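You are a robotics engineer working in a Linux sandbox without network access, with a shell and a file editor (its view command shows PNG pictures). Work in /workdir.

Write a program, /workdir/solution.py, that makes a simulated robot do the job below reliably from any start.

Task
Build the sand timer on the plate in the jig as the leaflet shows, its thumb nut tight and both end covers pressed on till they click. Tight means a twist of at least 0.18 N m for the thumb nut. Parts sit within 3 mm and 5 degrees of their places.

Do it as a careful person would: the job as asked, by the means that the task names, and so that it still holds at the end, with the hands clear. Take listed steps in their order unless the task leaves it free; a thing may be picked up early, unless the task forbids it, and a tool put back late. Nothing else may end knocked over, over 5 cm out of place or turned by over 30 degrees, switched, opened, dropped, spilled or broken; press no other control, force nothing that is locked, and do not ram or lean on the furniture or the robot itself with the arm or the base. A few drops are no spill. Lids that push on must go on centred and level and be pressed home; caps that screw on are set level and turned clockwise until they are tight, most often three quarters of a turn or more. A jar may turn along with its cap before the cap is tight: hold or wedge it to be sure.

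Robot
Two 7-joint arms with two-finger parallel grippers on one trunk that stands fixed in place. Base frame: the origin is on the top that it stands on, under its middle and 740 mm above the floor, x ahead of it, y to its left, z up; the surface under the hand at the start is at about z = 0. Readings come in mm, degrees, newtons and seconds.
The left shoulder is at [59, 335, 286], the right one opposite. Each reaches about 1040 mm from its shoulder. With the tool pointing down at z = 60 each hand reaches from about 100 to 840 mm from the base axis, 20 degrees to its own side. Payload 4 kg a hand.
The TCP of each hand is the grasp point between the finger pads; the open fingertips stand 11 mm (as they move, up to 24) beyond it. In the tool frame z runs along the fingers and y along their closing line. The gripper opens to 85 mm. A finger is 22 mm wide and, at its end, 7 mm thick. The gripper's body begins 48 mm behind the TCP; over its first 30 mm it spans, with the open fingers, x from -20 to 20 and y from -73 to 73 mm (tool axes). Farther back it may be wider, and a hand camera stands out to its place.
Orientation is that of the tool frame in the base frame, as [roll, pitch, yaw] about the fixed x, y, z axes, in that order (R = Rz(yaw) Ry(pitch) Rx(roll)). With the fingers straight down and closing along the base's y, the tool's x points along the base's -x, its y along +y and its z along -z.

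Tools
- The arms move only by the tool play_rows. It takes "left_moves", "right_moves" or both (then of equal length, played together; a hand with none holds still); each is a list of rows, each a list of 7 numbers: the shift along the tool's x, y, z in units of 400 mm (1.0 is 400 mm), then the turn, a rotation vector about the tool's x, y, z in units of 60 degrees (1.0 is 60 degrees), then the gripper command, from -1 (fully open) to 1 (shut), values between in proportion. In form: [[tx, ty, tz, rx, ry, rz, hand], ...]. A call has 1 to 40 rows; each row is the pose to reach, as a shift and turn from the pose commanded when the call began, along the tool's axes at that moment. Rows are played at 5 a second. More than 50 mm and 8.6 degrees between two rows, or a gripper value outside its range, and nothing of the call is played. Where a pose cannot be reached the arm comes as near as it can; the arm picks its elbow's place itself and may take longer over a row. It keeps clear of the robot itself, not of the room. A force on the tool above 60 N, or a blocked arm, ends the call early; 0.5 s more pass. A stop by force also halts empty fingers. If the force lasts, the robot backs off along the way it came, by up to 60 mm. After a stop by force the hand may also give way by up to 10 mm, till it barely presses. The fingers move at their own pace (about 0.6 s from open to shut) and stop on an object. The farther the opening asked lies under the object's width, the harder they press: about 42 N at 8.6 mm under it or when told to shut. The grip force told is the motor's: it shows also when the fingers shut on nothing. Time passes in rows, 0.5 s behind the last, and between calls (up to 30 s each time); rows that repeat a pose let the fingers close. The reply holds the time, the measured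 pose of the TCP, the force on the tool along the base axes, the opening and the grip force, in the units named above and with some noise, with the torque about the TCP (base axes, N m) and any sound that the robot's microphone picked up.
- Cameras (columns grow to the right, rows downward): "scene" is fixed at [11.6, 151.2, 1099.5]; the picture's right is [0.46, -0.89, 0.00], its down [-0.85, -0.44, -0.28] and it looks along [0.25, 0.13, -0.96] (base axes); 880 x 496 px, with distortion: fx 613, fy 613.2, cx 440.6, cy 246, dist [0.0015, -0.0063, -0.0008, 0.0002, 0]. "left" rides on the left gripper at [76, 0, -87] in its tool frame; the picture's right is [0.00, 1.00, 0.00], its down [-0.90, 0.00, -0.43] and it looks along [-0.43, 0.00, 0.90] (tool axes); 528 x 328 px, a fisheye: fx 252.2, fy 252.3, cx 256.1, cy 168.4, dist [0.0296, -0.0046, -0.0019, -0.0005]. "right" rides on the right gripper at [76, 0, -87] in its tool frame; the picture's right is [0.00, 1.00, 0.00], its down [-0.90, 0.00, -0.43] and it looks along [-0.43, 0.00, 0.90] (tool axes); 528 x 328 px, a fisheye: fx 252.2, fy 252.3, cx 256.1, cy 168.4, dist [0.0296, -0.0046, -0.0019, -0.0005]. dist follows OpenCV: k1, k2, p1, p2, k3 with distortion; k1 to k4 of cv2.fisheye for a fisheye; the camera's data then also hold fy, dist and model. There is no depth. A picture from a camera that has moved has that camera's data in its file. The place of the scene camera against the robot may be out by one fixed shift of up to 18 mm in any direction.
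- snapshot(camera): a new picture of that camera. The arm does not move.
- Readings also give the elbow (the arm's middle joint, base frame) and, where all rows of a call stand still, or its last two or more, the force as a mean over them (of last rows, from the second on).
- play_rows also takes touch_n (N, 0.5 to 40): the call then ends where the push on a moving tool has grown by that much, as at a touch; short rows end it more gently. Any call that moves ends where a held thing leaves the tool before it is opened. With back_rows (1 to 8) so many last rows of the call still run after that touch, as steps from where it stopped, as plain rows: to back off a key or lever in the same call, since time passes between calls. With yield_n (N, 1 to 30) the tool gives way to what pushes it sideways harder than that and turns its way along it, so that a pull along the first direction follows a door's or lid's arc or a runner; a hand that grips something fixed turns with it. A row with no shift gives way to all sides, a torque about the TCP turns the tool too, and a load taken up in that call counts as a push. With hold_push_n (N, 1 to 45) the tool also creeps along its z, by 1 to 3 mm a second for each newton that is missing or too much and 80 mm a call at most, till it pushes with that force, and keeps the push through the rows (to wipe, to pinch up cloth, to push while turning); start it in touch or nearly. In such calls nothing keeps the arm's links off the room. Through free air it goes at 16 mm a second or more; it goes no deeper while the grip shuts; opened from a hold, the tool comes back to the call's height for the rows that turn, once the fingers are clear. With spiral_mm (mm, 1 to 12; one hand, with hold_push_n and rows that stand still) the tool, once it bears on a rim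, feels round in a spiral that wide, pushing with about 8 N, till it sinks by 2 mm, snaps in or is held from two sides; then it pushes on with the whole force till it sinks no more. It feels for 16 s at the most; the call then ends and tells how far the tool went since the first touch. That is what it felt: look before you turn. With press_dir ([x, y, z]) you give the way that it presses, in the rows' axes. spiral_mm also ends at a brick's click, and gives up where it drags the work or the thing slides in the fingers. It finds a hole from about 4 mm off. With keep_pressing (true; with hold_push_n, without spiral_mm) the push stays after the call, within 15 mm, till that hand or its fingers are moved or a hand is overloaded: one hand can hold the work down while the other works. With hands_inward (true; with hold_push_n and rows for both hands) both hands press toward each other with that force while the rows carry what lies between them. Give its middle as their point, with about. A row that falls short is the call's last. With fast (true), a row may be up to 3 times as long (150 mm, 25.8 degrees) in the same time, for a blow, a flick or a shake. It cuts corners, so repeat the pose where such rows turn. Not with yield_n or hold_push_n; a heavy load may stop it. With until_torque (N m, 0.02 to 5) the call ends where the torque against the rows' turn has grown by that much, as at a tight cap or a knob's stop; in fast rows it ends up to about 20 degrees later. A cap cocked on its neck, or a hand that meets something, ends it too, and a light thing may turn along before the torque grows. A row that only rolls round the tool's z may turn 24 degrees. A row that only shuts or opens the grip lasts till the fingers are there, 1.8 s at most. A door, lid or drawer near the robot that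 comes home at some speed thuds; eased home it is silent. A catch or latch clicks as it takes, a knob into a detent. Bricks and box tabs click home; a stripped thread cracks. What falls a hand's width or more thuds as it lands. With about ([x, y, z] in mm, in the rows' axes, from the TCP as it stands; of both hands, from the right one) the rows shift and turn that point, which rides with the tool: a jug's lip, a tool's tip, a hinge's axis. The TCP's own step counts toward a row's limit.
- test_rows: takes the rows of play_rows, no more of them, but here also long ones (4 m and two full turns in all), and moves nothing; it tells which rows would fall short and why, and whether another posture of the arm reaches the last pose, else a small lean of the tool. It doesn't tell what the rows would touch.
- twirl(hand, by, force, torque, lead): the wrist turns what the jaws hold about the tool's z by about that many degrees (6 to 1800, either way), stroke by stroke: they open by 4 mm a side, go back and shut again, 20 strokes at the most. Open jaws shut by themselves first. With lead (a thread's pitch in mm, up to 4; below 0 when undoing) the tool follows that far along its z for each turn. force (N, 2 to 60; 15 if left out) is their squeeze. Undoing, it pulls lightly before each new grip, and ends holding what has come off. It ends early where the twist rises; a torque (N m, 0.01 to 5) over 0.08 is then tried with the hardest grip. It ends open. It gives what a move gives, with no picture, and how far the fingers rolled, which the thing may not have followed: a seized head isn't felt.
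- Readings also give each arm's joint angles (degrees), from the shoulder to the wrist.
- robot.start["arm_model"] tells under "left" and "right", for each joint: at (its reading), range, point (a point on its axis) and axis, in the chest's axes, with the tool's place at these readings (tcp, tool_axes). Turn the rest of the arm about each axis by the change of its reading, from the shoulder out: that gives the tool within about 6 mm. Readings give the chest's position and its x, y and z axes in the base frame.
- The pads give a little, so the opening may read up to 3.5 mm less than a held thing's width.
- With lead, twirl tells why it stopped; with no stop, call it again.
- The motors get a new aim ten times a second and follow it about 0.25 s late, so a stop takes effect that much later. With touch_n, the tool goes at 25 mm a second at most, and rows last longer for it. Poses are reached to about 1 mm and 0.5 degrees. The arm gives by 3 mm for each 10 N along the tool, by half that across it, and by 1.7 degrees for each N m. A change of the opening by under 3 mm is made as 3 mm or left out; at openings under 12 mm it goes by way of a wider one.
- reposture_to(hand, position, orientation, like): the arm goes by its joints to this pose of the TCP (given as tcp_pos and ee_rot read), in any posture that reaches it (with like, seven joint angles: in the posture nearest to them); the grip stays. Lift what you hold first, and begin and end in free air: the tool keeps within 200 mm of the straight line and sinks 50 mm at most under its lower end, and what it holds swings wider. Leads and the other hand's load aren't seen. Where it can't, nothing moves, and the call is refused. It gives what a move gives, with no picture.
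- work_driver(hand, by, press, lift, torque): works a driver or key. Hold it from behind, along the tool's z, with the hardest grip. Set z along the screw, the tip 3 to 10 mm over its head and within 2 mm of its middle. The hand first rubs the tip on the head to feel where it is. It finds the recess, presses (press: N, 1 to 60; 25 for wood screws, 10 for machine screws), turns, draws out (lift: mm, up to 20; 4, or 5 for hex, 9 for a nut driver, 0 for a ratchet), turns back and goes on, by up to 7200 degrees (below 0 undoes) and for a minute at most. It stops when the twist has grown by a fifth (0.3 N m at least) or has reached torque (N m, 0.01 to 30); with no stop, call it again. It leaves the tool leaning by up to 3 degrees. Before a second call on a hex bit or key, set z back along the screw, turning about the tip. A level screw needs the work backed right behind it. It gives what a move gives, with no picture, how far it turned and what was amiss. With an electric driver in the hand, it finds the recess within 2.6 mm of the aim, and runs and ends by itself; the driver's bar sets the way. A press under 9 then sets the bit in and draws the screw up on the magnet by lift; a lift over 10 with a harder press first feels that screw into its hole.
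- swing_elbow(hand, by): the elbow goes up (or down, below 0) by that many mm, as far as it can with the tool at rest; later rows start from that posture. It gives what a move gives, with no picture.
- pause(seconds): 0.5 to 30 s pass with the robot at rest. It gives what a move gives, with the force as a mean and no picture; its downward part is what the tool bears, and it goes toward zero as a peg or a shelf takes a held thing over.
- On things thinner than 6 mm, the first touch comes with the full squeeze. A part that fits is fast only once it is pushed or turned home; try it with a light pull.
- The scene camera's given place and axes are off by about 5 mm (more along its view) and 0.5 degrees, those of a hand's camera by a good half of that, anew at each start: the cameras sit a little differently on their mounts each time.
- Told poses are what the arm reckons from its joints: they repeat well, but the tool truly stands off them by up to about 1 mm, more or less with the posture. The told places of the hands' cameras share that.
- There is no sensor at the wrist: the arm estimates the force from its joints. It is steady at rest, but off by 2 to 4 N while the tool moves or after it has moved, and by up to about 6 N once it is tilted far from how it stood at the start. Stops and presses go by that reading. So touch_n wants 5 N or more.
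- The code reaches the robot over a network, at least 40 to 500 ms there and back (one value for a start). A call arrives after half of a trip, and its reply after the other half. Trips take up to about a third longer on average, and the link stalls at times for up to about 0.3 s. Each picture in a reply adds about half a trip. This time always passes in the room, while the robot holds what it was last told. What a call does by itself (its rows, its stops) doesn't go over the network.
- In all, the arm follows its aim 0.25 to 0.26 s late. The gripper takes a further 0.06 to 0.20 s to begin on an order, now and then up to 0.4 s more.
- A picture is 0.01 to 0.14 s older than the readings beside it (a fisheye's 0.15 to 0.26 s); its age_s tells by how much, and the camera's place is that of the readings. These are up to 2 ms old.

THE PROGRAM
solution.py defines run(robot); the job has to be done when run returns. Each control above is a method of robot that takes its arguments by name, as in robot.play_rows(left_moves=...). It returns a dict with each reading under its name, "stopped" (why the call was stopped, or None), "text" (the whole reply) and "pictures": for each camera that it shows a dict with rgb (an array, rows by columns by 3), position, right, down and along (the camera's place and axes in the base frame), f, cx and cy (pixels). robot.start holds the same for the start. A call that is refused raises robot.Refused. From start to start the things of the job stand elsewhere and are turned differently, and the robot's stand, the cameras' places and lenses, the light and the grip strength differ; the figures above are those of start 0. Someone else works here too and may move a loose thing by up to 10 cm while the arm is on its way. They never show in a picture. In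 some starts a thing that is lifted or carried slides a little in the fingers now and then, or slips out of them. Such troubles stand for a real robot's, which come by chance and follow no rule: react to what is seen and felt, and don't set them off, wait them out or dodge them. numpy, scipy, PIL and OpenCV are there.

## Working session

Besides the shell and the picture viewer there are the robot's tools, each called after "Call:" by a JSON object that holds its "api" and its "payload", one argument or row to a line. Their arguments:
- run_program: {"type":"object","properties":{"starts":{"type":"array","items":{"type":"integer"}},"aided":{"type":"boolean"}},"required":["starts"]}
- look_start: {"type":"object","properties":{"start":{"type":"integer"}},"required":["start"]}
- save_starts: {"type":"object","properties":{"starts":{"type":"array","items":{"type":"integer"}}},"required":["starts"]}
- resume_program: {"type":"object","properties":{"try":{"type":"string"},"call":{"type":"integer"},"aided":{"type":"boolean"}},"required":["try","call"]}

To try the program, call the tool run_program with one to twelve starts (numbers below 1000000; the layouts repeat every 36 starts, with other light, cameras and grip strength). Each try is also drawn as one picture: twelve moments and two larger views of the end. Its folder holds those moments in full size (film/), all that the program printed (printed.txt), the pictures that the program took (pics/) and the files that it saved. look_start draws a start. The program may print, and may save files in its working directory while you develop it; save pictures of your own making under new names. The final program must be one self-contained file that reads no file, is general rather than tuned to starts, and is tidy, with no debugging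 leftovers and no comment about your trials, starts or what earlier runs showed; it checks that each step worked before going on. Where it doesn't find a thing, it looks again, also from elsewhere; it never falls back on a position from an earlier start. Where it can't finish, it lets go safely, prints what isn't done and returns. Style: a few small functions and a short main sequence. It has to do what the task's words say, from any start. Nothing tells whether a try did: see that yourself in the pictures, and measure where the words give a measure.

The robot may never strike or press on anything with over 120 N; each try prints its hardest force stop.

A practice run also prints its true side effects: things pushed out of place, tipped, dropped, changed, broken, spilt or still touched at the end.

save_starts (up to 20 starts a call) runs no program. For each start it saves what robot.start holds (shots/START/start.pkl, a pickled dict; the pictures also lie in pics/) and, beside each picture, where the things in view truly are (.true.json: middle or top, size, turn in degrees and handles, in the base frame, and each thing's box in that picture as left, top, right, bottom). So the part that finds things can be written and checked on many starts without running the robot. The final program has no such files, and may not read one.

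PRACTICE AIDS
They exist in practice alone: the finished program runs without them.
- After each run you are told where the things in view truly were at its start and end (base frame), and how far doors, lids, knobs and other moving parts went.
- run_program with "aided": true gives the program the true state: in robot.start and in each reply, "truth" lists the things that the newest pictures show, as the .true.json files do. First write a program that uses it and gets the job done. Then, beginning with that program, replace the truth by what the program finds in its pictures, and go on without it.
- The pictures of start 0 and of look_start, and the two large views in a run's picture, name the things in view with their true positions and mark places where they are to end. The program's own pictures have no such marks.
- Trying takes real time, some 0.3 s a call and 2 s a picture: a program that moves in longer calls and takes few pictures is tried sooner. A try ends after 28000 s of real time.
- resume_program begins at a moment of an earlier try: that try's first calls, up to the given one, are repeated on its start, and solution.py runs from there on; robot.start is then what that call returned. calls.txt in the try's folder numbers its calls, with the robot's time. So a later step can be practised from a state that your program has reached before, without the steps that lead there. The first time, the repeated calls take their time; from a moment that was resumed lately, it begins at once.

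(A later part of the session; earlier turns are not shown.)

```bash
cd /workdir && cat src/c_find.py src/d_hand.py
```

```text
# ---------------------------------------------------------------- finding things

# Hue against the table's (log red/green, log green/blue), and how far it may stray.
HUES = {'green': (-.16, -.03, .05), 'brown': (.145, -.01, .045), 'brass': (.09, .45, .16), 'pink': (.27, -.15, .07),
        'paper': (-.05, -.08, .03), 'pale': (-.01, -.01, .05), 'clear': (-.09, -.08, .05)}
# What each thing shows from above (colour, patch, weight), and after what turn it looks the same.
LOOKS = {
    'jig': ([('green', SHAPES['jig'] + SHAPES['racks'], 1)], 360),
    'leaflet': ([('paper', SHAPES['leaflet'], 1)], 180),
    'disc': ([('brown', SHAPES['disc'], 1)], 1),
    'washer': ([('brass', SHAPES['washer'], 1)], 1),
    'nut': ([('brass', SHAPES['nut'], 1)], 1),
    'cover': ([('brown', SHAPES['cover'], 1)], 180),
    'board': ([('pale', SHAPES['board'], 1)], 180),
    'glass': ([('pink', [block(88, 0, 74, 14, 0, 9)], .7), ('clear', [block(-40, 0, 172, 15, 0, 9)], .5)], 360),
}
LEAST_SCORE = {'disc': 1.1, 'washer': .55, 'nut': .7, 'cover': 1.1, 'board': 1.1, 'glass': .8}


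def table_hue(views):
    """The hue of the bare table in front of the robot."""
    points = np.array(list(itertools.product(range(120, 560, 15), range(-250, 250, 15), [0])), float)
    colours = np.vstack([view.colours(points[None])[0, view.shows(points)] for view in views])
    return np.median(hues(colours[colours.max(1) < max(240, np.percentile(colours.max(1), 25))]), 0)


def likeness(view, colour):
    """For each pixel, how much it is of that colour (up to 1)."""
    hue = (hues(view.image) - view.hand.table_hue) * (view.image.max(-1, keepdims=True) < 248)
    *middle, spread = HUES[colour]
    like = np.exp(-.5 * (norm(np.minimum(hue, .45) - middle, axis=-1) / spread) ** 2)
    if colour in ('pale', 'brown'):
        wood, blur = np.exp(-.5 * (norm(hue, axis=-1) / .03) ** 2), 12000 / view.camera[2, 3]
        light = np.log(view.image + 4).mean(-1)
        light -= cv2.GaussianBlur(wood * light, (0, 0), blur) / (cv2.GaussianBlur(wood, (0, 0), blur) + 1e-9)
        like *= np.clip(light / .12, -.5, 1) if colour == 'pale' else np.clip(-.3 - light / .3, 0, 1)
    return np.float32(like)


def usable(view, screens):
    """The pixels that show neither the fingers nor one of the screening things."""
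    rows, columns = np.indices(view.image.shape[:2])
    mask = np.float32(np.hypot(columns - view.picture['cx'], rows - view.picture['cy']) < view.picture['f'])
    for T, solids in [(view.tool, gripper(view.opening))] + [(t.pose, t.solids) for t in screens]:
        for solid in solids:
            hull = cv2.convexHull(np.int32(view.project(apply(T, solid.edges[:, :3]))))
            cv2.fillConvexPoly(mask, hull, 0)
    return cv2.erode(mask, np.ones((7, 7)))


def level_grid(line):
    return np.dstack(np.meshgrid(line, line, [0.], indexing='ij'))


def from_above(views, colours, grid, screens):
    """The views' likeness to each colour, laid on a level grid of points."""
    total, weights = np.zeros((len(colours), *grid.shape[:2])), 1e-12
    for view in views:
        pixels, rays = np.float32(view.project(grid)), view.camera[:3, 3] - grid
        layers = [cv2.remap(layer, pixels, None, cv2.INTER_LINEAR)
                  for layer in [usable(view, screens)] + [likeness(view, colour) for colour in colours]]
        weight = layers[0] * unit(rays)[..., 2] ** 6 * 1e5 / (rays ** 2).sum(-1)
        total, weights = total + weight * layers[1:], weights + weight
    return np.float32(total / weights)


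def stencil(solids, yaw, step, reach):
    """Weights that add up what lies on the patch and take off what lies round it."""
    points = apply(pose(z=2, rz=-yaw), level_grid(np.arange(-reach, reach + 1) * step))
    depth = depth_in([s for s in solids if s.edges[:, 2].min() < 2], points)
    on, around = np.clip(.5 - depth / step, 0, 1), (depth > step) & (depth < 7 * step)
    return np.float32(on / on.sum() - around / around.sum())


def spots(views, kind, middle, span, height=14, screens=()):
    """Level poses near middle at which the colours look like a thing of that kind, with scores."""
    patches, period = LOOKS[kind]
    radius = norm(outline_of([s for _, solids, _ in patches for s in solids])[:, :2], axis=1).max()
    step = np.clip(radius / 45, 2, 5)
    line = np.arange(-span - radius, span + radius, step)
    grid = level_grid(line) + [*middle[:2], height]
    maps = from_above(views, [colour for colour, _, _ in patches], grid, screens)
    yaws = np.arange(0, period, min(12, 170 * step / radius))
    scores = np.array([sum(weight * cv2.filter2D(layer, -1, stencil(solids, yaw, step, int(radius / step) + 7))
                           for layer, (_, solids, weight) in zip(maps, patches)) for yaw in yaws])
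    best = scores.max(0) * (abs(grid[..., :2] - middle[:2]).max(-1) < span)
    while best.max() > .12:
        at = np.unravel_index(best.argmax(), best.shape)
        yield pose(*grid[at][:2], rz=yaws[scores[:, at[0], at[1]].argmax()]), best[at]
        best[norm(grid - grid[at], axis=-1) < max(radius * .8, 20)] = 0


def ground(things, points):
    """The height of the fixed things at these points of the table."""
    heights = np.arange(90.)
    columns = points[:, None] * [1, 1, 0] + np.outer(heights, [0, 0, 1])
    inside = [depth_in(t.solids, apply(inv(t.pose), columns)) < .01 for t in things if t.fixed]
    return (np.any(inside, 0) * heights).max(1)


def resting(part, T, things):
    """How the part would lie at T's place, on the table or on the fixed things."""
    T = pose(*T[:2, 3], rz=yaw_of(T))
    if part.kind not in ('glass', 'board'):
        return raised(T, ground(things, apply(T, [(3 * i, 3 * j, 0) for i, j in FOUR])).max())
    xs = np.linspace(1, 125, 25)
    ahead, behind = [np.max([ground(things, apply(T, np.outer(xs, [way, 0, 0]) + [0, y, 0])) for y in (-4, 4)], 0)
                     for way in BOTH]
    slopes = (ahead[:, None] - behind) / (xs[:, None] + xs)
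    levels = behind + slopes * xs
    return raised(T, levels.max() + 9 * (part.kind == 'glass')) @ pose(ry=-np.degrees(slopes.flat[levels.argmax()]))


def hole_darkness(views, T, shifts=(0,)):
    """How much darker than the wood the views are where the board at T, shifted lengthwise, has its hole."""
    points = apply(T, [[(x + 5 * i, 5 * j, 12) for i, j in [(0, 0), *FOUR]] for x in shifts])
    total, count = 0, 1e-9
    for view in views:
        shown, grey = view.shows(points).all(1), view.colours(points).mean(-1) + 1
        total, count = total + shown * (1 - grey[:, 0] / np.median(grey[:, 1:], 1)), count + shown
    return total / count


def candidates(kind, views, things, middle, span, height):
    """Poses within span of middle at which the views show such a part, each with a score."""
    part, screens = Thing(kind), [t for t in things if t.kind == 'leaflet']

    def refined(T):
        return fit(views, part, resting(part, T, things), [6, 6, .5, .1, .1, 4], things, (6, 4, 3, 2))[:2]
    for T, score in itertools.islice(spots(views, kind, middle, span, height, screens), 5):
        fits = [refined(T)]
        if kind == 'board':
            T, shifts = fits[0][0], range(-60, 61)
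            fits.append(refined(T @ pose(shifts[hole_darkness(views, T, shifts).argmax()])))
            fits = [(T, share + hole_darkness(views, T)[0] / 2) for T, share in fits]
        yield from ((share + score, T) for T, share in fits if share + score > LEAST_SCORE[kind])


def locate(parts, views, things, middle, span, heights=(14,)):
    """Finds the parts in the views, surest first; those that are not seen get no pose."""
    for part in parts:
        part.pose = None
    found = [(score, kind, T) for kind in {part.kind for part in parts} for height in heights
             for score, T in candidates(kind, views, things, middle, span, height)]
    for _, kind, T in sorted(found, key=lambda item: -item[0]):
        lost = [part for part in parts if part.kind == kind and part.pose is None]
        taken = [t for t in things if t.kind in LOOKS and t.pose is not None
                 and LOOKS[t.kind][0][0][0] == LOOKS[kind][0][0][0] and norm((t.pose - T)[:2, 3]) < 15]
        if lost and not taken:
            lost[0].pose = T


# ---------------------------------------------------------------- hands

UPPER_ARM, FOREARM, WRIST_TO_TCP, LINK_RADIUS = 420.8, 314.4, 309.5, 50
SHOULDER = np.array([60, 330, 286.])
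SQUEEZE = 12
WRIST = outline_of([block(28, 0, 152, 110, -200, -72, 20)])[:, :3]


class Hand:
    def __init__(self, robot, side, things):
        self.robot, self.side, self.things = robot, side, things
        self.sign = 1 if side == 'left' else -1
        self.shoulder = SHOULDER * [1, self.sign, 1]
        self.jaws = 85.
        self.held = self.hold = self.table_hue = None
        self.read(robot.start)
        self.aim = self.pose
        picture, camera = robot.start['pictures'][side], np.eye(4)
        camera[:3] = np.transpose([picture[key] for key in ('right', 'down', 'along', 'position')])
        self.mount = inv(self.pose) @ camera

    def read(self, reply):
        self.pose = pose(*reply[self.side + '_tcp_pos'])
        self.pose[:3, :3] = Rotation.from_euler('xyz', reply[self.side + '_ee_rot'], degrees=True).as_matrix()
        self.opening = reply[self.side + '_gripper_width']
        self.elbow_height = reply[self.side + '_elbow'][2]
        self.swivel, *_, self.twist = -self.sign * np.array(reply[self.side + '_joint angles'])
        if self.held:
            self.held.pose = self.pose @ self.hold
        return reply

    def rows(self, path):
        shifts = [inv(self.aim) @ T for T in path]
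        return {self.side + '_moves': [[*map(float, np.r_[D[:3, 3] / 400, turn_of(D) / 60, 1 - self.jaws / 42.5])]
                                       for D in shifts]}

    def play(self, path, **options):
        """Plays the poses; the reply tells whether something stopped them."""
        for i in range(0, len(path), 20):
            reply = self.read(self.robot.play_rows(**self.rows(path[i:i + 20]), **options))
            self.aim = path[i:i + 20][-1]
            if reply['stopped'] or 'hold_push_n' in options or norm((self.aim - self.pose)[:3, 3]) > 5:
                self.aim = self.pose
                break
        if self.held and self.opening < self.jaws + SQUEEZE - 4:
            self.held = None
            raise Trouble('it slipped out of the fingers')
        return reply

    def line(self, goal, step=30):
        shift, turn = goal[:3, 3] - self.aim[:3, 3], turn_of(inv(self.aim) @ goal)
        count = int(max(norm(shift) / step, norm(turn) / 6)) + 1
        return [pose(*shift * t) @ self.aim @ pose(0, 0, 0, *turn * t) for t in np.arange(1, count + 1) / count]

    def settle(self, goal):
        """Goes straight to goal and takes out what error the readings show."""
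        self.play(self.line(goal))
        for _ in range(3):
            error = inv(self.pose) @ goal
            if norm(error[:3, 3]) < .35 and norm(turn_of(error)) < .25:
                break
            self.play(self.line(self.aim @ error))

    def lower(self, height):
        """Goes down gently, to that height or to a touch."""
        self.play(self.line(raised(self.aim, height - self.pose[2, 3]), 3), touch_n=6)

    def push(self, force, **options):
        """Pushes straight down with that force."""
        return self.play([self.aim] * 6, hold_push_n=force, press_dir=(-self.aim[2, :3]).tolist(), **options)

    def lift(self, by):
        self.play(self.line(raised(self.aim, by), 15))

    def grip(self, opening):
        self.jaws = float(np.clip(opening, 0, 85))
        self.play([self.aim] * 2)

    def look(self):
        self.read(self.robot.pause(seconds=.5))
        return View(self.robot.snapshot(camera=self.side)['pictures'][self.side], self)

    def arm(self, T):
        """Elbow and wrist with the elbow up, and how strained that is (1 or more: out of reach)."""
        wrist = T[:3, 3] - WRIST_TO_TCP * T[:3, 2]
        way, span = unit(wrist - self.shoulder), norm(wrist - self.shoulder)
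        along = np.clip((UPPER_ARM ** 2 - FOREARM ** 2 + span ** 2) / (2 * span), -UPPER_ARM, UPPER_ARM)
        across = unit(np.cross(way, [0, 0, 1]))
        elbow = self.shoulder + along * way + np.sqrt(UPPER_ARM ** 2 - along ** 2) * np.cross(across, way)
        forearm = unit(wrist - elbow)
        bend = np.degrees(np.arccos(np.clip(forearm @ T[:3, 2], -1, 1)))
        roll = np.degrees(np.arctan2(across @ T[:3, 2], np.cross(forearm, across) @ T[:3, 2]))
        twist = np.degrees(np.arctan2(forearm @ T[:3, 1], forearm @ T[:3, 0]))
        to_post = min(norm(point[:2] - self.shoulder[:2] * [1, -1]) for point in (wrist, wrist + 130 * T[:3, 2]))
        strain = max(abs(span - 493) / 233, abs(bend - 62) / 50, abs(roll) / 85, abs(twist) / 155,
                     abs(self.polar(T)[3]) / 155, 124 / to_post)
        return elbow, wrist, strain

    def links(self, T):
        """Points along the arm."""
        joints = [self.shoulder, *self.arm(T)[:2], apply(T, [0, 0, -120])]
        return np.vstack([np.linspace(a, b, 10) for a, b in zip(joints, joints[1:])])

    def polar(self, T):
        """Distance and bearing from the shoulder, height, and heading against that bearing."""
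        x, y, _ = T[:3, 3] - self.shoulder
        bearing = np.degrees(np.arctan2(y, x))
        return np.array([np.hypot(x, y), bearing, T[2, 3], wrap(np.degrees(np.arctan2(T[0, 1], -T[1, 1])) - bearing)])

    def sweep(self, A, B, coarseness=1.):
        """Poses from A to B round the shoulder, turning the way that the wrist allows."""
        a, b = self.polar(A), self.polar(B)
        for end in a, b:
            if abs(end[3]) > 160 or abs(self.twist) > 160 and abs(wrap(end[3] - self.polar(self.aim)[3])) < 20:
                end[3] += 360 * round((self.twist - end[3]) / 360)
        base = pose(rz=-a[1] - a[3]) @ A
        rest, d = turn_of(inv(base) @ pose(rz=-b[1] - b[3]) @ B), b - a
        length = np.hypot(norm(d[[0, 2]]), np.radians(d[1]) * max(a[0], b[0]))
        count = int(max(length / (25 if self.held else 45), (abs(d[1] + d[3]) + norm(rest)) / 8) / coarseness) + 1
        path = []
        for t in np.arange(1, count + 1) / count:
            radius, bearing, z, twist = a + t * d
            path.append(pose(rz=bearing + twist) @ base @ pose(0, 0, 0, *rest * t))
            path[-1][:3, 3] = apply(pose(*self.shoulder[:2], z, rz=bearing), [radius, 0, 0])
        return path

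    def body(self, opening, load=None, hold=None):
        """Points on the hand and on its load, in the tool frame."""
        points = [outline_of(gripper(opening))[:, :3], WRIST]
        return np.vstack(points + ([apply(hold, load.edges[::2, :3])] if load else []))

    def gaps(self, path, body, skip=None):
        """How near the body and the arm come to each thing along the path."""
        points = np.vstack([apply(T, body) for T in path])
        gaps = {t: t.gap(points) for t in self.things if t.pose is not None and t is not skip}
        links = np.vstack([self.links(T) for T in path])
        return {t: min(gap, t.gap(links) - LINK_RADIUS) if t.kind == 'leaflet' else gap for t, gap in gaps.items()}

    def room_at(self, T):
        """The smallest gap to other things with the hand, as it is, at T."""
        return min(self.gaps([T], self.body(self.jaws, self.held, self.hold), self.held).values())

    def fits(self, T):
        return self.arm(T)[2] < 1 and self.room_at(T) > 20

    def drawn_in(self, T, radius):
        """An upright pose high up, on the way from the shoulder to T."""
        _, bearing, _, twist = self.polar(T)
        return pose(*self.shoulder[:2], rz=bearing) @ tool(radius, 0, 340, twist)

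    def route(self, goal):
        """Waypoints that lead up, over at the lowest clear height (else drawn in), and down to goal."""
        ends, body = (self.aim, goal), self.body(self.jaws, self.held, self.hold)
        at_ends = self.gaps(ends, body, self.held)
        strain = max(1, *[self.arm(T)[2] + .3 * (self.arm(T)[2] > 1) for T in ends])
        distance = norm((self.aim - goal)[:2, 3])
        least = 0 if distance < 100 else 65 if self.held or distance < 300 else 110
        margin = 25 if self.held and self.held.kind in ('glass', 'board') else 12

        def above(T, height):
            return raised(T, max(0, height - apply(T, body)[:, 2].min()))

        def free(A, B):
            path = self.sweep(A, B, .4)
            return (all(self.arm(T)[2] < strain for T in path)
                    and all(gap > min(margin, at_ends[t] - 4) for t, gap in self.gaps(path, body, self.held).items()))
        for heights in sorted(itertools.product((0, 65, 110, 160, 230, 300), repeat=2), key=sum):
            A, B = map(above, ends, heights)
            if min(heights) >= least and free(A, B):
                return [A, B, goal]
        for radius in 480, 380:
            inner = [self.drawn_in(T, radius) for T in ends]
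            A, B = [next((above(T, h) for h in (110, 160, 65, 0) if free(U, above(T, h))), None)
                    for T, U in zip(ends, inner)]
            if A is not None and B is not None and free(*inner):
                return [A, *inner, B, goal]
        raise Trouble('there is no clear way for the hand')

    def path(self, waypoints):
        pairs = zip([self.aim, *waypoints], waypoints)
        return [T for A, B in pairs if not np.allclose(A, B) for T in self.sweep(A, B)] or [self.aim]

    def unwind(self):
        """Brings an arm whose shoulder has wound round back to its usual posture, high up in free air."""
        T = self.drawn_in(self.aim, 380)
        self.play(self.path(self.route(T)))
        _, bearing, _, twist = self.polar(T)
        with contextlib.suppress(self.robot.Refused):
            self.read(self.robot.reposture_to(
                hand=self.side, position=T[:3, 3].tolist(),
                orientation=Rotation.from_matrix(T[:3, :3]).as_euler('xyz', degrees=True).tolist(),
                like=[-self.sign * float(bearing), 10, 0, 90, 0, 80, -self.sign * float(twist)]))
            self.aim = self.pose

    def travel(self, goal):
        for _ in range(3):
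            if abs(self.swivel - self.polar(self.aim)[1]) > 120:
                self.unwind()
            stopped = self.play(self.path(self.route(goal)))['stopped']
            droop = self.arm(self.aim)[0][2] - self.elbow_height
            if droop > 15:
                self.read(self.robot.swing_elbow(hand=self.side, by=float(min(droop, 400))))
            if norm((self.pose - goal)[:3, 3]) < 5 and norm(turn_of(inv(self.pose) @ goal)) < 2:
                return
            if self.room_at(pose(20) @ self.aim) > 3:
                self.play(self.line(pose(20) @ self.aim))
        raise Trouble(f'the hand did not arrive ({stopped})')

    def look_from(self, T):
        self.travel(T)
        return self.look()

    def look_twice(self, T):
        """A picture from beside T, then one from T, so that heights can be told."""
        near = np.copysign(1, (inv(T) @ self.aim)[1, 3])
        beside = [raised(T, rise) @ pose(y=shift * side * near)
                  for shift in (65, 35, 0) for rise in (10, 35, 70) for side in BOTH]
        return [self.look_from(next((U for U in beside if self.fits(U)), T)), self.look_from(T)]

    def viewpoint(self, target, distance, twist):
        """A pose from which the camera sees the target; None if there is none."""
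        bearing = self.polar(pose(*target))[1]
        poses = [pose(*target, rz=bearing) @ pose(ry=-lean) @ tool(0, 0, distance + more, twist)
                 for more in (0, 60, 150) for lean in (0, 15, -15, 30, 45)]
        return next((T for T in poses if self.fits(T)), None)

    def park(self):
        rest = tool(190, 687 * self.sign, 340, 70 * self.sign)
        if norm((self.pose - rest)[:3, 3]) > 20:
            self.travel(rest)
```

```bash
cd /workdir && cat src/e_plan.py
```

```text
# ---------------------------------------------------------------- planning

ANY_WAY = range(0, 360, 15)
NUT_WIDTH = 25.5
# For each part: width, headings, offsets along the part, height of the fingertips.
GRIPS = {
    'disc': [(40, ANY_WAY, [0], 1)],
    'washer': [(24, ANY_WAY, [0], -1.5), (24, ANY_WAY, [0], 1)],
    'nut': [(NUT_WIDTH, ANY_WAY, [0], 2.5)],
    'board': [(52, [0, 180], [0, 30, -30, 55, -55], 2.5)],
    'glass': [(18, [0, 180], [36, -36, 50, -50, 68, -68, 85, -85], -6)],
    'cover': [(52, [0, 180], [0], 3), (34, [90, 270], [0], 3)],
}
LEANS = (0, 12, -12, 24, -24, 36, -36, 48)
SPARE = 9
HOVER = 45
PRESS_OPENING = 14
TIGHT = .28


def reaching(offset, heading, lean, tips, width):
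    """The hand's pose in a part's frame, with its lowest fingertip at the height tips."""
    sin, cos = np.sin(np.radians(lean)), np.cos(np.radians(lean))
    tip = tool(11 * cos * np.clip(lean / 30, -1, 1), 0, tips + 11 * abs(sin), 0, lean)
    return pose(offset, rz=heading) @ tip @ pose(z=-fingertip(width))


def grasps(part):
    """Ways to hold the part: the hand's pose in the part's frame, the width, and a cost."""
    for width, headings, offsets, tips in GRIPS[part.kind]:
        for heading, offset, lean in itertools.product(headings, offsets, LEANS):
            cost = abs(lean) / 6 + abs(offset) / 20 + 2 * tips + (part.kind == 'glass' and (offset < 0 or heading != 0))
            yield reaching(offset, heading, lean, tips, width), width, cost


def strain(hand, T):
    return max(hand.arm(raised(T, z))[2] for z in (0, HOVER + 20))


def effort(hand, T):
    """How awkward it is for the hand to work at T; infinite where it cannot."""
    value = strain(hand, T)
    return 3 * value ** 3 + (hand.polar(T)[3] / 140) ** 2 if value < 1 else np.inf


def room(hand, T, width, part):
    """The smallest gap to other things as the open hand comes down to T."""
    path = [raised(T, z) for z in (0, 5, 11, 18, 26, 35, HOVER)]
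    return min(gap - 8 * (thing.kind == 'leaflet') for thing, gap in hand.gaps(path, hand.body(width + SPARE), part).items())


def clear(hand, part, grasp, width):
    """The room for that grasp; none if the fingers would meet the table."""
    T = part.pose @ grasp
    return room(hand, T, width, part) if apply(T, hand.body(width))[:, 2].min() > -.5 else -1


def covered(part, things):
    """Whether the board or a loose part is over this one."""
    inner = part.edges[:, :3] - 4 * np.sign(part.edges[:, :3]) * [1, 1, 0]
    above = np.vstack([apply(raised(part.pose, z), inner) for z in (10, 20)])
    return any(t.gap(above) < -2 for t in things
               if t is not part and t.pose is not None and (t.kind == 'board' or not t.fixed))


def best_plan(hands, part, goals):
    """The best way to take the part and bring it to one of the goals: hand, grasp, width, goal; or None."""
    if covered(part, hands[0].things):
        return None
    ways = [(cost + effort(hand, part.pose @ grasp), hand, grasp, width)
            for hand, (grasp, width, cost) in itertools.product(hands, grasps(part))]
    least, best = np.inf, None
    for cost, hand, grasp, width in sorted(ways, key=lambda way: way[0]):
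        if cost >= least:
            break
        gap = clear(hand, part, grasp, width)
        if gap < 1:
            continue
        costs = [cost + max(0, 6 - gap) + effort(hand, goal @ grasp) for goal in goals]
        for i in np.argsort(costs)[:8]:
            if costs[i] < least and room(hand, goals[i] @ grasp, width, part) > -2.5:
                least, best = costs[i], (hand, grasp, width, goals[i])
    return best


def in_the_way(hands, loose, part, goals):
    """The loose part without which there would be a plan; else the part itself, which has to be taken anew."""
    for other in loose:
        if other is not part and other.pose is not None and other.gap(apply(part.pose, part.edges[:, :3])) < 60:
            was, other.pose = other.pose, None
            plan, other.pose = best_plan(hands, part, goals), was
            if plan:
                return other
    return part


def free_places(things, part, suits):
    """Some free places on the table near the jig at which the part, lying there, suits."""
    jig, was = next(t for t in things if t.kind == 'jig').pose, part.pose
    places = [jig @ pose(x, y, 9 * (part.kind == 'glass'), rz=turn) for x in range(-390, 391, 30)
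              for y in range(-230, 71, 30) for turn in range(0, 360, 90 if part.round else 30)]
    others, found = [t for t in things if t is not part and t.pose is not None], []
    for T in sorted(places, key=lambda T: norm((T - jig)[:2, 3]) + norm((T - was)[:2, 3]) / 2):
        part.pose, points = T, apply(T, part.edges[::3, :3])
        if (len(found) < 24 and T[0, 3] > 130 and norm(abs(T[:2, 3]) - SHOULDER[:2]) > 260
                and all(t.gap(points) > 25 for t in others) and suits()):
            found.append(T)
    part.pose = was
    return found


def pressing_poses(hand, cover):
    """Poses with the fingertips on the middle of the cover, with their costs."""
    poses = [(abs(lean) / 3, cover.pose @ reaching(0, heading, lean, 17, PRESS_OPENING))
             for heading in range(0, 360, 30) for lean in LEANS[:5]]
    return [(cost + effort(hand, T), hand, T) for cost, T in poses
            if strain(hand, T) < .97 and room(hand, T, PRESS_OPENING, cover) > 3]


def pressing_plans(hands, covers):
    """For either way to share the covers out, the easiest poses that keep the arms apart; the better first."""
    def cost(pair):
        arms_apart = cdist(*[hand.links(T) for _, hand, T in pair]).min()
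        hands_apart = cdist(*[apply(T, WRIST[::4]) for _, _, T in pair]).min()
        return pair[0][0] + pair[1][0] + max(0, 180 - arms_apart) / 4 + max(0, 140 - hands_apart) / 10
    plans = [min(itertools.product(*map(pressing_poses, hands, order)), key=cost, default=None)
             for order in (covers, covers[::-1])]
    return [sorted([(hand, T) for _, hand, T in plan], key=lambda item: -item[1][0, 3])
            for plan in sorted(filter(None, plans), key=cost)]
```

```bash
cd /workdir && cat src/f_job.py
```

```text
# ---------------------------------------------------------------- the bench

SURVEY = [(230, 480, 12), (460, 330, 12), (690, 130, 22), (250, 130, 12)]
WHOLE_TABLE = np.array([480., 100.]), 620


class Bench:
    """The things and the two hands. One hand works at a time; the other waits aside."""

    def __init__(self, robot):
        self.robot = robot
        self.things = [Thing(kind) for kind in [*SHAPES, 'cover']]
        self.hands = [Hand(robot, side, self.things) for side in ('left', 'right')]
        self['robot'].pose = np.eye(4)

    def __getitem__(self, kind):
        return next(thing for thing in self.things if thing.kind == kind)

    def loose(self):
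        return [thing for thing in self.things if not thing.fixed]

    def use(self, hand, opening=85):
        for other in self.hands:
            if other is not hand:
                other.park()
        hand.jaws = opening
        return hand

    def survey(self, turn=0):
        """Pictures of the whole table; with turn, from other places."""
        views = []
        for hand in self.hands:
            poses = [tool(x - abs(turn), (y + turn) * hand.sign, 380, turn * hand.sign, lean) for x, y, lean in SURVEY]
            seen = [self.use(hand).look_from(T) for T in poses if hand.fits(T)]
            if hand.table_hue is None:
                hand.table_hue = table_hue(seen)
            views += seen
        return views

    def set_jig(self, T):
        self['jig'].pose = self['plate'].pose = self['racks'].pose = T


def find_jig(bench, views):
    """Finds the jig and the leaflet behind it; tells whether they were seen."""
    seen = {}
    for thing, slack in (bench['jig'], 8), (bench['leaflet'], 20):
        fits = []
        for T, score in itertools.islice(spots(views, thing.kind, *WHOLE_TABLE), 3):
            if seen and (inv(T) @ seen['jig'])[1, 3] > 0:
                T = T @ pose(rz=180)
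            T, share, _ = fit(views, thing, T, [slack, slack, .01, .01, .01, 4], spans=(8, 6, 4, 3, 2))
            fits.append((share + score, T))
        score, seen[thing.kind] = max(fits, key=lambda item: item[0], default=(0, None))
        if score < .6:
            return False
    bench.set_jig(seen['jig'])
    bench['leaflet'].pose = seen['leaflet']
    return True


def calibrate(bench, hand, far_views):
    """Finds how the camera sits on the hand by looking at the jig from several sides."""
    jig = bench['jig']
    bench.use(hand)
    poses = [hand.viewpoint(jig.pose[:3, 3], 150, twist) for twist in (-100, 0, 100)]
    views = [hand.look_from(T) for T in poses if T is not None] + [view for view in far_views if view.hand is hand]
    for spans in (12, 8, 6, 4, 3), (4, 3, 2, 2):
        T, share, correction = fit(views, jig, jig.pose, [8, 8, .01, .01, .01, 3, 4, 4, 4, .5, .5, .5], bench.things, spans)
        hand.mount = hand.mount @ correction
        bench.set_jig(T)
    if share < .45:
        raise Trouble('the jig does not look as expected')


def take_stock(bench):
    for hand in bench.hands:
        hand.lift(380 - hand.pose[2, 3])
    views = []
    for turn in 0, 30, -30:
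        views += bench.survey(turn)
        if find_jig(bench, views):
            break
    else:
        raise Trouble('the jig or the leaflet is not to be seen')
    for hand in bench.hands[::-1]:
        calibrate(bench, hand, views)
    locate(bench.loose(), views, bench.things, *WHOLE_TABLE)


def search(bench, part):
    """Looks for the part round where it last was; all over the table if that fails, and every third time."""
    part.searches += 1
    if part.pose is not None and part.searches % 3:
        middle = part.pose[:3, 3] * [1, 1, 0]
        hand = bench.use(min(bench.hands, key=lambda hand: abs(hand.polar(part.pose)[0] - 450)))
        poses = [hand.viewpoint(middle, 240, twist) for twist in (-90, 0, 90)]
        locate([part], [hand.look_from(T) for T in poses if T is not None], bench.things, middle, 200, (14, 55))
        if part.pose is not None:
            return
    for turn in 0, 30, -30:
        locate(bench.loose(), bench.survey(turn), bench.things, *WHOLE_TABLE)
        if part.pose is not None:
            return
    raise Trouble(f'the {part.kind} is not to be seen')


def measure(views, part, guess, things):
    """The part's pose from close pictures, and the share of its edges that the last of them shows."""
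    roll, yaw = .01 if part.kind == 'glass' else 2, .01 if part.round else 3
    T = fit(views, part, guess, [4, 4, 4, roll, 2, yaw], things, (8, 6, 4, 3, 2, 2))[0]
    return T, fit(views[-1:], part, T, [.1] * 6, things, (2,))[1]


def offset(part, A, B):
    """How far the part's outline moves from pose A to pose B."""
    if part.round:
        A = A @ pose(rz=yaw_of(inv(A) @ B))
    return norm(apply(A - B, part.edges[:, :3]), axis=1).max()


# ---------------------------------------------------------------- handling

# How high over its seat a part first meets the stud, rim or pegs, and under what height it counts as in.
MATING = {'disc': (30, 12), 'board': (24, 3), 'washer': (12, 7), 'nut': (3.5, 1.9), 'glass': (20, 4), 'cover': (9.5, 4.5)}


def inspect(bench, hand, part, grasp, least_share):
    """Looks closely at the part from over the grasp; tells whether it lies as was thought."""
    thought = part.pose
    views = hand.look_twice(raised(thought @ grasp, HOVER))
    part.pose, share = measure(views, part, thought, bench.things)
    if share < least_share or part.kind == 'board' and hole_darkness(views[-1:], part.pose)[0] < .5:
        part.pose = thought
        search(bench, part)
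        return False
    flat = resting(part, part.pose, bench.things)
    if part.kind != 'glass' and offset(part, flat, part.pose) < 3:
        part.pose = fit(views, part, flat, [2, 2, .1, .05, .05, .01 if part.round else 2], bench.things, (3, 2, 2))[0]
    return offset(part, thought, part.pose) < 6


def close_on(hand, width):
    hand.grip(width - SQUEEZE)
    if abs(hand.opening - width) > 3.5:
        hand.grip(width + SPARE)
        raise Trouble('the fingers did not close on it')


def pick(hand, part, grasp, width):
    """Takes the part up. For a thin one on a flat top, the fingertips first feel for that top."""
    goal = part.pose @ grasp
    hand.settle(raised(goal, 20))
    hand.lower(goal[2, 3])
    if hand.pose[2, 3] > goal[2, 3] + 3:
        raise Trouble('the fingers met something on the way down')
    tips = apply(goal, [(0, j * (width / 2 + 6), fingertip(width)) for j in BOTH])
    if part.kind in ('disc', 'washer') and ground(hand.things, tips).max() > part.pose[2, 3] - 2:
        hand.push(6)
    close_on(hand, width)
    hand.held, hand.hold = part, inv(grasp)
    hand.hold[[0, 2], 3] = (inv(hand.pose) @ part.pose)[[0, 2], 3]
    hand.lift(25)


def fetch(bench, part, goals):
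    """Takes the part so that it can be brought to one of the goals; returns the hand and that goal."""
    for least_share in .55, .45, .35, .35, .35, .35:
        if part.pose is None:
            search(bench, part)
        plan = best_plan(bench.hands, part, goals)
        if plan is None:
            return None, None
        hand, grasp, width, goal = plan
        bench.use(hand, width + SPARE)
        if inspect(bench, hand, part, grasp, least_share) and clear(hand, part, grasp, width) > 0:
            pick(hand, part, grasp, width)
            return hand, goal
    raise Trouble('it could not be taken')


def regard_load(bench, hand, view):
    """Takes account of a part that has slid in the fingers."""
    part = hand.held
    T, share, _ = fit([view], part, part.pose, [3, 3, 2, .01 if part.kind == 'glass' else 4, 4, .01 if part.round else 1],
                      bench.things, (10, 6, 4, 3, 2, 2))
    if share > .5 and offset(part, T, part.pose) > 1.5:
        hand.hold = inv(hand.pose) @ T
        hand.hold[1, 3] = 0


def release(hand):
    hand.held = None
    hand.grip(hand.opening + SPARE)
    hand.lift(HOVER)


def put_down(bench, hand, goal):
    """Lays the held part on the table."""
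    regard_load(bench, hand, hand.look_from(raised(goal @ inv(hand.hold), 25)))
    hand.settle(raised(goal @ inv(hand.hold), 15))
    hand.lower(hand.pose[2, 3] - 19)
    release(hand)


def move_aside(bench, part, seats):
    """Moves the part to a free place; with seats, to one from which it can be brought to them."""
    places = free_places(bench.things, part, lambda: seats is None or best_plan(bench.hands, part, seats))
    hand, goal = fetch(bench, part, places)
    if hand is None:
        raise Trouble(f'the {part.kind} is out of reach')
    put_down(bench, hand, goal)


def insert(bench, hand, base, seat):
    """Sets the held part on its seat on the base."""
    part = hand.held
    entry, play = MATING[part.kind]
    hover = entry + (12 if part.round else 20)
    for shift in 0, 0, 2, -2:
        views = hand.look_twice(raised(base.pose @ seat @ inv(hand.hold), hover))
        regard_load(bench, hand, views[-1])
        T, share, _ = fit(views, base, base.pose, [2, 2, .02, .02, .02, 1], bench.things, (6, 4, 3, 2, 2))
        if share < .4:
            raise Trouble(f'the {base.kind} is not where it was')
        base.pose = T
        goal = base.pose @ seat @ pose(shift) @ inv(hand.hold)
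        hand.settle(raised(goal, entry + 3))
        hand.lower(goal[2, 3] - (.5 if part.kind == 'cover' else 3))
        if hand.pose[2, 3] > goal[2, 3] + play and part.kind != 'glass':
            hand.push(5 if part.kind == 'cover' else 8, spiral_mm=4)
        if hand.pose[2, 3] < goal[2, 3] + play:
            return release(hand)
        hand.lift(goal[2, 3] + hover - hand.pose[2, 3])
    raise Trouble('it does not go in')


def sits(bench, hand, part, goal, rise):
    """Looks from where the hand stands whether the part is at the goal."""
    part.pose, share = measure(hand.look_twice(raised(hand.aim, rise)), part, goal, bench.things)
    return share > .45 and offset(part, part.pose, goal) < (6 if part.kind == 'glass' else 4)


def back_off(bench):
    """After a trouble: lifts the hands clear, and lays down what they still hold."""
    for hand in bench.hands:
        try:
            if hand.pose[2, 3] < 140:
                hand.lift(40)
            if hand.held:
                part, grasp = hand.held, inv(hand.hold)
                places = free_places(bench.things, part, lambda: effort(hand, part.pose @ grasp) < np.inf)
                put_down(bench, hand, min(places, key=lambda T: effort(hand, T @ grasp), default=part.pose))
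        except Trouble as trouble:
            print(f'While backing off: {trouble}')
            with contextlib.suppress(Trouble):
                if hand.held:
                    hand.lower(0)
                    release(hand)


def withdraw(bench):
    """Takes both hands away; either may have to wait for the other."""
    back_off(bench)
    for hand in bench.hands * 2:
        with contextlib.suppress(Trouble):
            hand.park()


# ---------------------------------------------------------------- the steps

def attempt(bench, part, action, *details):
    """Does the action with the part, beginning anew when something goes wrong."""
    for _ in range(6):
        try:
            return action(bench, part, *details)
        except Trouble as trouble:
            print(f'{part.kind}: {trouble}; looking again')
            back_off(bench)
            if not part.fixed:
                search(bench, part)
    raise Trouble(f'the {part.kind} could not be handled')


def install(bench, part, base, seat):
    """Brings the part to its seat on the base, first making way for the hand if need be."""
    seats = [base.pose @ seat @ pose(rz=turn) for turn in (ANY_WAY if part.round else (0, 180))]
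    for _ in range(3):
        hand, goal = fetch(bench, part, seats)
        if hand:
            break
        obstacle = in_the_way(bench.hands, bench.loose(), part, seats)
        attempt(bench, obstacle, move_aside, seats if obstacle is part else None)
    else:
        raise Trouble('there is no way to take it')
    seat = inv(base.pose) @ goal
    insert(bench, hand, base, seat)
    goal = base.pose @ seat
    if not any(sits(bench, hand, part, goal, rise) for rise in (0, 30)):
        raise Trouble('it does not sit right')
    part.pose, part.fixed = goal, True


def clear_jig(bench):
    """Moves aside what would be caught under the board."""
    board = bench['board']
    for part in bench.loose():
        if part is not board and part.pose is not None:
            points = apply(inv(bench['jig'].pose) @ part.pose, part.edges[:, :3]) * [1, 1, 0]
            if depth_in(board.solids, points).min() < 10:
                attempt(bench, part, move_aside, None)


def run_down(bench, hand, T):
    """Takes the nut anew from T and twirls it; tells whether it took the torque."""
    hand.travel(T)
    hand.settle(T)
    close_on(hand, NUT_WIDTH)
    hand.push(6)
    reply = hand.read(bench.robot.twirl(hand=hand.side, by=720, force=20, torque=TIGHT, lead=1))
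    hand.aim = hand.pose
    hand.grip(NUT_WIDTH + 13)
    return 'torque asked for' in str(reply['stopped'])


def tighten(bench, nut, board):
    """Runs the nut down the stud until it takes the torque, and looks whether it has come home."""
    home = board.pose @ pose(z=15)
    height = home[2, 3] + 4 + fingertip(NUT_WIDTH)
    hand, T = min([(hand, tool(*home[:2, 3], height, hand.polar(home)[1] + 90)) for hand in bench.hands],
                  key=lambda item: strain(*item))
    views = bench.use(hand, NUT_WIDTH + 13).look_twice(raised(T, HOVER))
    T[:2, 3] = measure(views, nut, nut.pose, bench.things)[0][:2, 3]
    hand.settle(raised(T, 20))
    tight = any(run_down(bench, hand, T) for _ in range(8))
    hand.lift(HOVER)
    if not (tight and sits(bench, hand, nut, home, 0) and nut.pose[2, 3] < home[2, 3] + 2):
        raise Trouble('the nut did not get tight')
    nut.pose = home


def press_pair(bench, plan):
    """Puts a hand on each cover, so that the timer cannot tip, and presses each; counts the clicks."""
    for hand, T in plan:
        hand.jaws = PRESS_OPENING
        hand.travel(raised(T, 25))
        hand.settle(raised(T, 2))
    rows = {key: moves for hand in bench.hands for key, moves in hand.rows([hand.aim] * 8).items()}
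    reply = bench.robot.play_rows(**rows, hold_push_n=5)
    clicks = 0
    for hand in bench.hands:
        hand.read(reply)
        hand.aim = hand.pose
        clicks += any(re.search('heard.*(snap|click)', hand.push(force)['text']) for force in (24, 32, 42))
        hand.push(5)
    return clicks


def press_covers(bench, covers):
    clicks = 0
    for plan in pressing_plans(bench.hands, covers) * 2:
        withdraw(bench)
        try:
            clicks += press_pair(bench, plan)
        except Trouble as trouble:
            print(f'covers: {trouble}; trying another way')
        if clicks >= len(covers):
            return
    raise Trouble('a cover did not click')


def run(robot):
    bench = Bench(robot)
    plate, board, nut = bench['plate'], bench['board'], bench['nut']
    covers = [thing for thing in bench.things if thing.kind == 'cover']
    steps = [
        ('find the parts', take_stock),
        ('clear the jig', clear_jig),
        ('spacer disc', attempt, bench['disc'], install, plate, pose(z=26)),
        ('scale board', attempt, board, install, plate, pose(z=32)),
        ('washer', attempt, bench['washer'], install, board, pose(z=12)),
        ('thumb nut on the stud', attempt, nut, install, board, pose(z=20.7)),
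        ('thumb nut tight', attempt, nut, tighten, board),
        ('sand glass', attempt, bench['glass'], install, board, pose(z=39)),
        ('first cover', attempt, covers[0], install, board, pose(123, 0, 40.2)),
        ('second cover', attempt, covers[1], install, board, pose(-123, 0, 40.2)),
        ('covers pressed home', press_covers, covers)]
    try:
        while steps:
            steps[0][1](bench, *steps[0][2:])
            steps.pop(0)
    except (Trouble, robot.Refused) as trouble:
        print(f'Stopped: {trouble}. Not done:', ', '.join(step[0] for step in steps))
    withdraw(bench)
```

```bash
cd /workdir && ./mk.sh w/tail.py && cat w/tail.py w/drop.py w/lab1.py && cat w/log.sh w/replay.py w/show2.py
```

```text
# ---- development logging (not part of the final program)
import pickle, time as _time, traceback
np.set_printoptions(precision=1, suppress=True, linewidth=200)
_REC, _STATE = [], {'tag': '', 'clock': 0, 'truth': {}, 'calls': 0}
_NAMES = {'wall plate': 'jig', 'spacer disc': 'disc', 'scale board': 'board', 'brass washer': 'washer',
          'thumb nut': 'nut', 'sand glass': 'glass', 'end cover': 'cover', 'leaflet': 'leaflet'}


def _log(*a):
    with open('log.txt', 'a') as f:
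        _print(f"[{_STATE['calls']} {_STATE['clock']:.0f}s]", *a, file=f)


_print = print


def print(*a):
    _log('PRINT', *a)
    _print(*a)


def _p(T):
    return 'None' if T is None else f'{T[:3, 3]} yaw {yaw_of(T):.1f} tilt {tilt_of(T):.1f}'


def _true(kind, T):
    best = None
    for t in _STATE['truth'] or []:
        if _NAMES.get(t['name']) == ('jig' if kind == 'plate' else kind) and T is not None:
            c = np.array([*t['centre'][:2], t['centre'][2] if kind == 'glass' else t['foot_top_z'][0]])
            if best is None or norm(c - T[:3, 3]) < norm(best[0]):
                best = T[:3, 3] - c, wrap(2 * (yaw_of(T) - t['yaw'])) / 2
    return '' if best is None else f' ERR {best[0]} {best[1]:.1f}'


class _Robot:
    def __init__(self, robot):
        self._robot, self.start, self.Refused = robot, robot.start, robot.Refused

    def __getattr__(self, name):
        def call(**k):
            try:
                r = getattr(self._robot, name)(**k)
            except self.Refused as e:
                _log('REFUSED', name, str(e)[:200])
                raise
            _STATE['calls'] += 1
            _STATE['clock'] = r.get('clock', _STATE['clock'])
            if name == 'snapshot':
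                _STATE['truth'] = r.get('truth')
            if name != 'snapshot':
                with open('joints.txt', 'a') as f:
                    _print(_STATE['calls'], name, r['left_tcp_pos'], r['left_joint angles'], r['right_tcp_pos'], r['right_joint angles'], file=f)
            heard = re.search('heard.*', r['text'])
            opts = {a: b for a, b in k.items() if 'moves' not in a and a != 'press_dir'}
            if r.get('stopped') or heard or 'hold_push_n' in k or 'touch_n' in k or name in ('twirl', 'swing_elbow', 'reposture_to'):
                side = k.get('hand') or ('left' if 'left_moves' in k else 'right')
                _log('  ', name, side[0], opts, 'z', r[side + '_tcp_pos'][2], 'F', r[side + '_wrist_force'], 'w', r[side + '_gripper_width'],
                     (r.get('stopped') or '').split(';')[0][-70:], heard.group(0) if heard else '')
            return r
        return call


_view0 = View.__init__


def _view(self, picture, hand):
    _view0(self, picture, hand)
    _REC.append((_STATE['tag'], picture, hand.pose, hand.opening, hand.side, hand.mount.copy(), _STATE['truth']))


View.__init__ = _view


def _wrap(name, after=None, before=None):
    f = globals()[name]

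    def g(*a, **k):
        old, _STATE['tag'] = _STATE['tag'], name
        if before:
            before(*a, **k)
        try:
            r = f(*a, **k)
        finally:
            _STATE['tag'] = old
        if after:
            after(r, *a, **k)
        return r
    globals()[name] = g


_fit0 = fit


def fit(views, thing, guess, *a, **k):
    r = _fit0(views, thing, guess, *a, **k)
    if _STATE['tag'] not in ('locate', 'find_jig'):
        _log('  fit', _STATE['tag'], f'#{len(_REC) - 1}', thing.kind, _p(r[0]), f'share {r[1]:.2f} moved {offset(thing, guess, r[0]):.1f}', _true(thing.kind, r[0]))
    return r


_wrap('locate', lambda r, parts, *a: [_log('locate', p.kind, _p(p.pose)) for p in parts])
_wrap('find_jig')
_wrap('calibrate')
_wrap('search', before=lambda b, p: _log('SEARCH', p.kind))
_wrap('inspect')
_wrap('pick', lambda r, h, p, g, w: _log('picked', p.kind, h.side, _p(g), 'opening', h.opening))
_wrap('regard_load')
_wrap('put_down', before=lambda b, h, g: _log('PUT DOWN', h.held.kind, _p(g)))
_wrap('insert', before=lambda b, h, base, seat: _log('insert', h.held.kind, 'goal tcp', (base.pose @ seat @ inv(h.hold))[:3, 3]))
_wrap('sits', lambda r, *a: _log('sits', r))
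_wrap('tighten')
_wrap('press_pair', before=lambda b, plan: [_log('press', h.side, h.polar(T), 'tilt', tilt_of(T)) for h, T in plan])
_wrap('press_covers')
_run0 = run


def run(robot):
    try:
        _run0(_Robot(robot))
    except Exception:
        _log(traceback.format_exc())
        print('CRASH', traceback.format_exc()[-200:])
    finally:
        pickle.dump(_REC, open('rec.pkl', 'wb'))
        _log('end; cpu', _time.process_time())


# ---- drop lab
import random
_DROP = {'at': None, 'left': {}}
_play0, _pick1 = Hand.play, pick


def _play(self, path, **o):
    if self.held and _DROP['at'] is not None and not o:
        P = np.array([T[:3, 3] for T in [self.aim, *path]])
        run = np.cumsum(norm(np.diff(P, axis=0), axis=1))
        k = int(np.searchsorted(run, _DROP['at']))
        if k < len(path):
            part, jaws = self.held, self.jaws
            _DROP['at'] = None
            _DROP['left'][part] -= 1
            if k > 15:
                _play0(self, path[:k - 5])
                path, k = path[k - 5:], 5
            path = path[:k + 3] + [path[:k + 3][-1]] * 2
            rows = self.rows(path)
            for row in rows[self.side + '_moves'][max(k - 1, 0):]:
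                row[6] = max(-1., row[6] - 24 / 42.5)
            self.held = None
            self.read(self.robot.play_rows(**rows))
            self.aim = self.pose
            part.pose = path[k] @ self.hold
            self.robot.pause(seconds=2)
            _log('DROP', part.kind, 'from', part.pose[:3, 3], 'in jig', (inv(_DROP['bench']['jig'].pose) @ part.pose)[:2, 3])
            _DROP['last'] = part
            raise Trouble('dropped')
        _DROP['at'] -= run[-1]
    return _play0(self, path, **o)


def pick(hand, part, grasp, width):
    _DROP['at'] = None
    if _DROP['left'].get(part, 0) > 0:
        d = norm((part.pose - _DROP['bench']['jig'].pose)[:2, 3]) - 90 * (part.kind == 'cover')
        _DROP['at'] = random.uniform(.1, 1) * (max(d, 0) + 90)
    _pick1(hand, part, grasp, width)


Hand.play = _play
_look0 = Hand.look


def _look(self):
    view = _look0(self)
    part = _DROP.pop('last', None)
    if part:
        for t in _STATE['truth'] or []:
            if _NAMES.get(t['name']) == part.kind:
                _log('LANDED', f'#{len(_REC) - 1}', part.kind, t['centre'], 'tilt', t.get('tilt'), t['foot_top_z'], 'in jig',
                     apply(inv(_DROP['bench']['jig'].pose), t['centre'])[:2].round())
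    return view


Hand.look = _look


def _run0(robot):
    bench = _DROP['bench'] = Bench(robot)
    random.seed(int(robot.start['left_tcp_pos'][0] * 10))
    plate, board, nut = bench['plate'], bench['board'], bench['nut']
    covers = [thing for thing in bench.things if thing.kind == 'cover']
    take_stock(bench)
    clear_jig(bench)
    first = random.random() < .35
    steps = [(bench['disc'], plate, pose(z=26), 3 * first), (board, plate, pose(z=32), 5 * first)]
    if not first:
        steps += [(bench['washer'], board, pose(z=12), 2), (nut, board, pose(z=20.7), 2), (bench['glass'], board, pose(z=39), 2),
                  (covers[0], board, pose(123, 0, 40.2), 2), (covers[1], board, pose(-123, 0, 40.2), 2)]
    for part, base, seat, n in steps:
        _DROP['left'][part] = n
        for k in range(n + 2):
            try:
                install(bench, part, base, seat)
                break
            except Trouble as trouble:
                _log(part.kind, trouble)
                back_off(bench)
                try:
                    search(bench, part)
                except Trouble:
                    break
        if not part.fixed:
            print('gave up', part.kind)
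            if part is board:
                break
    withdraw(bench)


def search(bench, part):
    part.searches += 1
    _log('SEARCH', part.kind)
    if part.searches > 5 or part.pose is None:
        raise Trouble('enough')
    old, _STATE['tag'] = _STATE['tag'], 'search'
    middle = part.pose[:3, 3] * [1, 1, 0]
    hand = bench.use(min(bench.hands, key=lambda hand: abs(hand.polar(part.pose)[0] - 450)))
    poses = [hand.viewpoint(middle, 240, twist) for twist in (-90, 0, 90)]
    locate([part], [hand.look_from(T) for T in poses if T is not None], bench.things, middle, 200, (14, 55))
    _STATE['tag'] = old
    if part.pose is None:
        raise Trouble('not seen')
#!/bin/sh
# usage: log.sh run [from-pattern] [lines]
sed -e "s/play_rows //; s/the force on the tool changed by as much as was asked/TOUCH/; s/stopped in row //; s/ (\(left\|right\) hand)//; s/'//g; s/  */ /g; s/\[ /[/g; s/hold_push_n/push/; s/spiral_mm/sp/; s/ tilt 0.0//;s/\.0\b//g" runs/$1/log.txt | grep -v swing_elbow | awk -v p="${2:-.}" '$0~p{f=1} f' | head -${3:-200} | cut -c1-170
import sys,pickle,types;sys.path.insert(0,'w')
import numpy as np, lib
from lib import *
np.set_printoptions(precision=2,suppress=True,linewidth=170)
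def load(run):
    R=pickle.load(open(run+'/rec.pkl','rb'));H={};V=[]
    for tag,p,T,o,side,mount,truth in R:
        h=H.setdefault(side,types.SimpleNamespace(mount=mount,held=None,side=side))
        h.pose,h.opening=T,o;v=View(p,h);v.tag,v.truth,v.mount=tag,truth,mount;V.append(v)
    for h in H.values(): h.table_hue=table_hue([v for v in V[:8] if v.hand is h])
    return V,H
"""show2.py run:idx,idx run:idx ... [c=cols] [s=scale]"""
import sys,pickle;sys.path.insert(0,'w')
from mont import mont
items=[];c=3;s=1
for a in sys.argv[1:]:
    if a[:2]=='c=': c=int(a[2:])
    elif a[:2]=='s=': s=float(a[2:])
    else:
        run,idx=a.split(':');R=pickle.load(open(f'runs/{run}/rec.pkl','rb'))
        items+=[(f'{run[9:]}:{i} {R[int(i)][0]}',R[int(i)][1]['rgb']) for i in idx.split(',')]
mont(items,'w/a.png',cols=c,sc=s)
```

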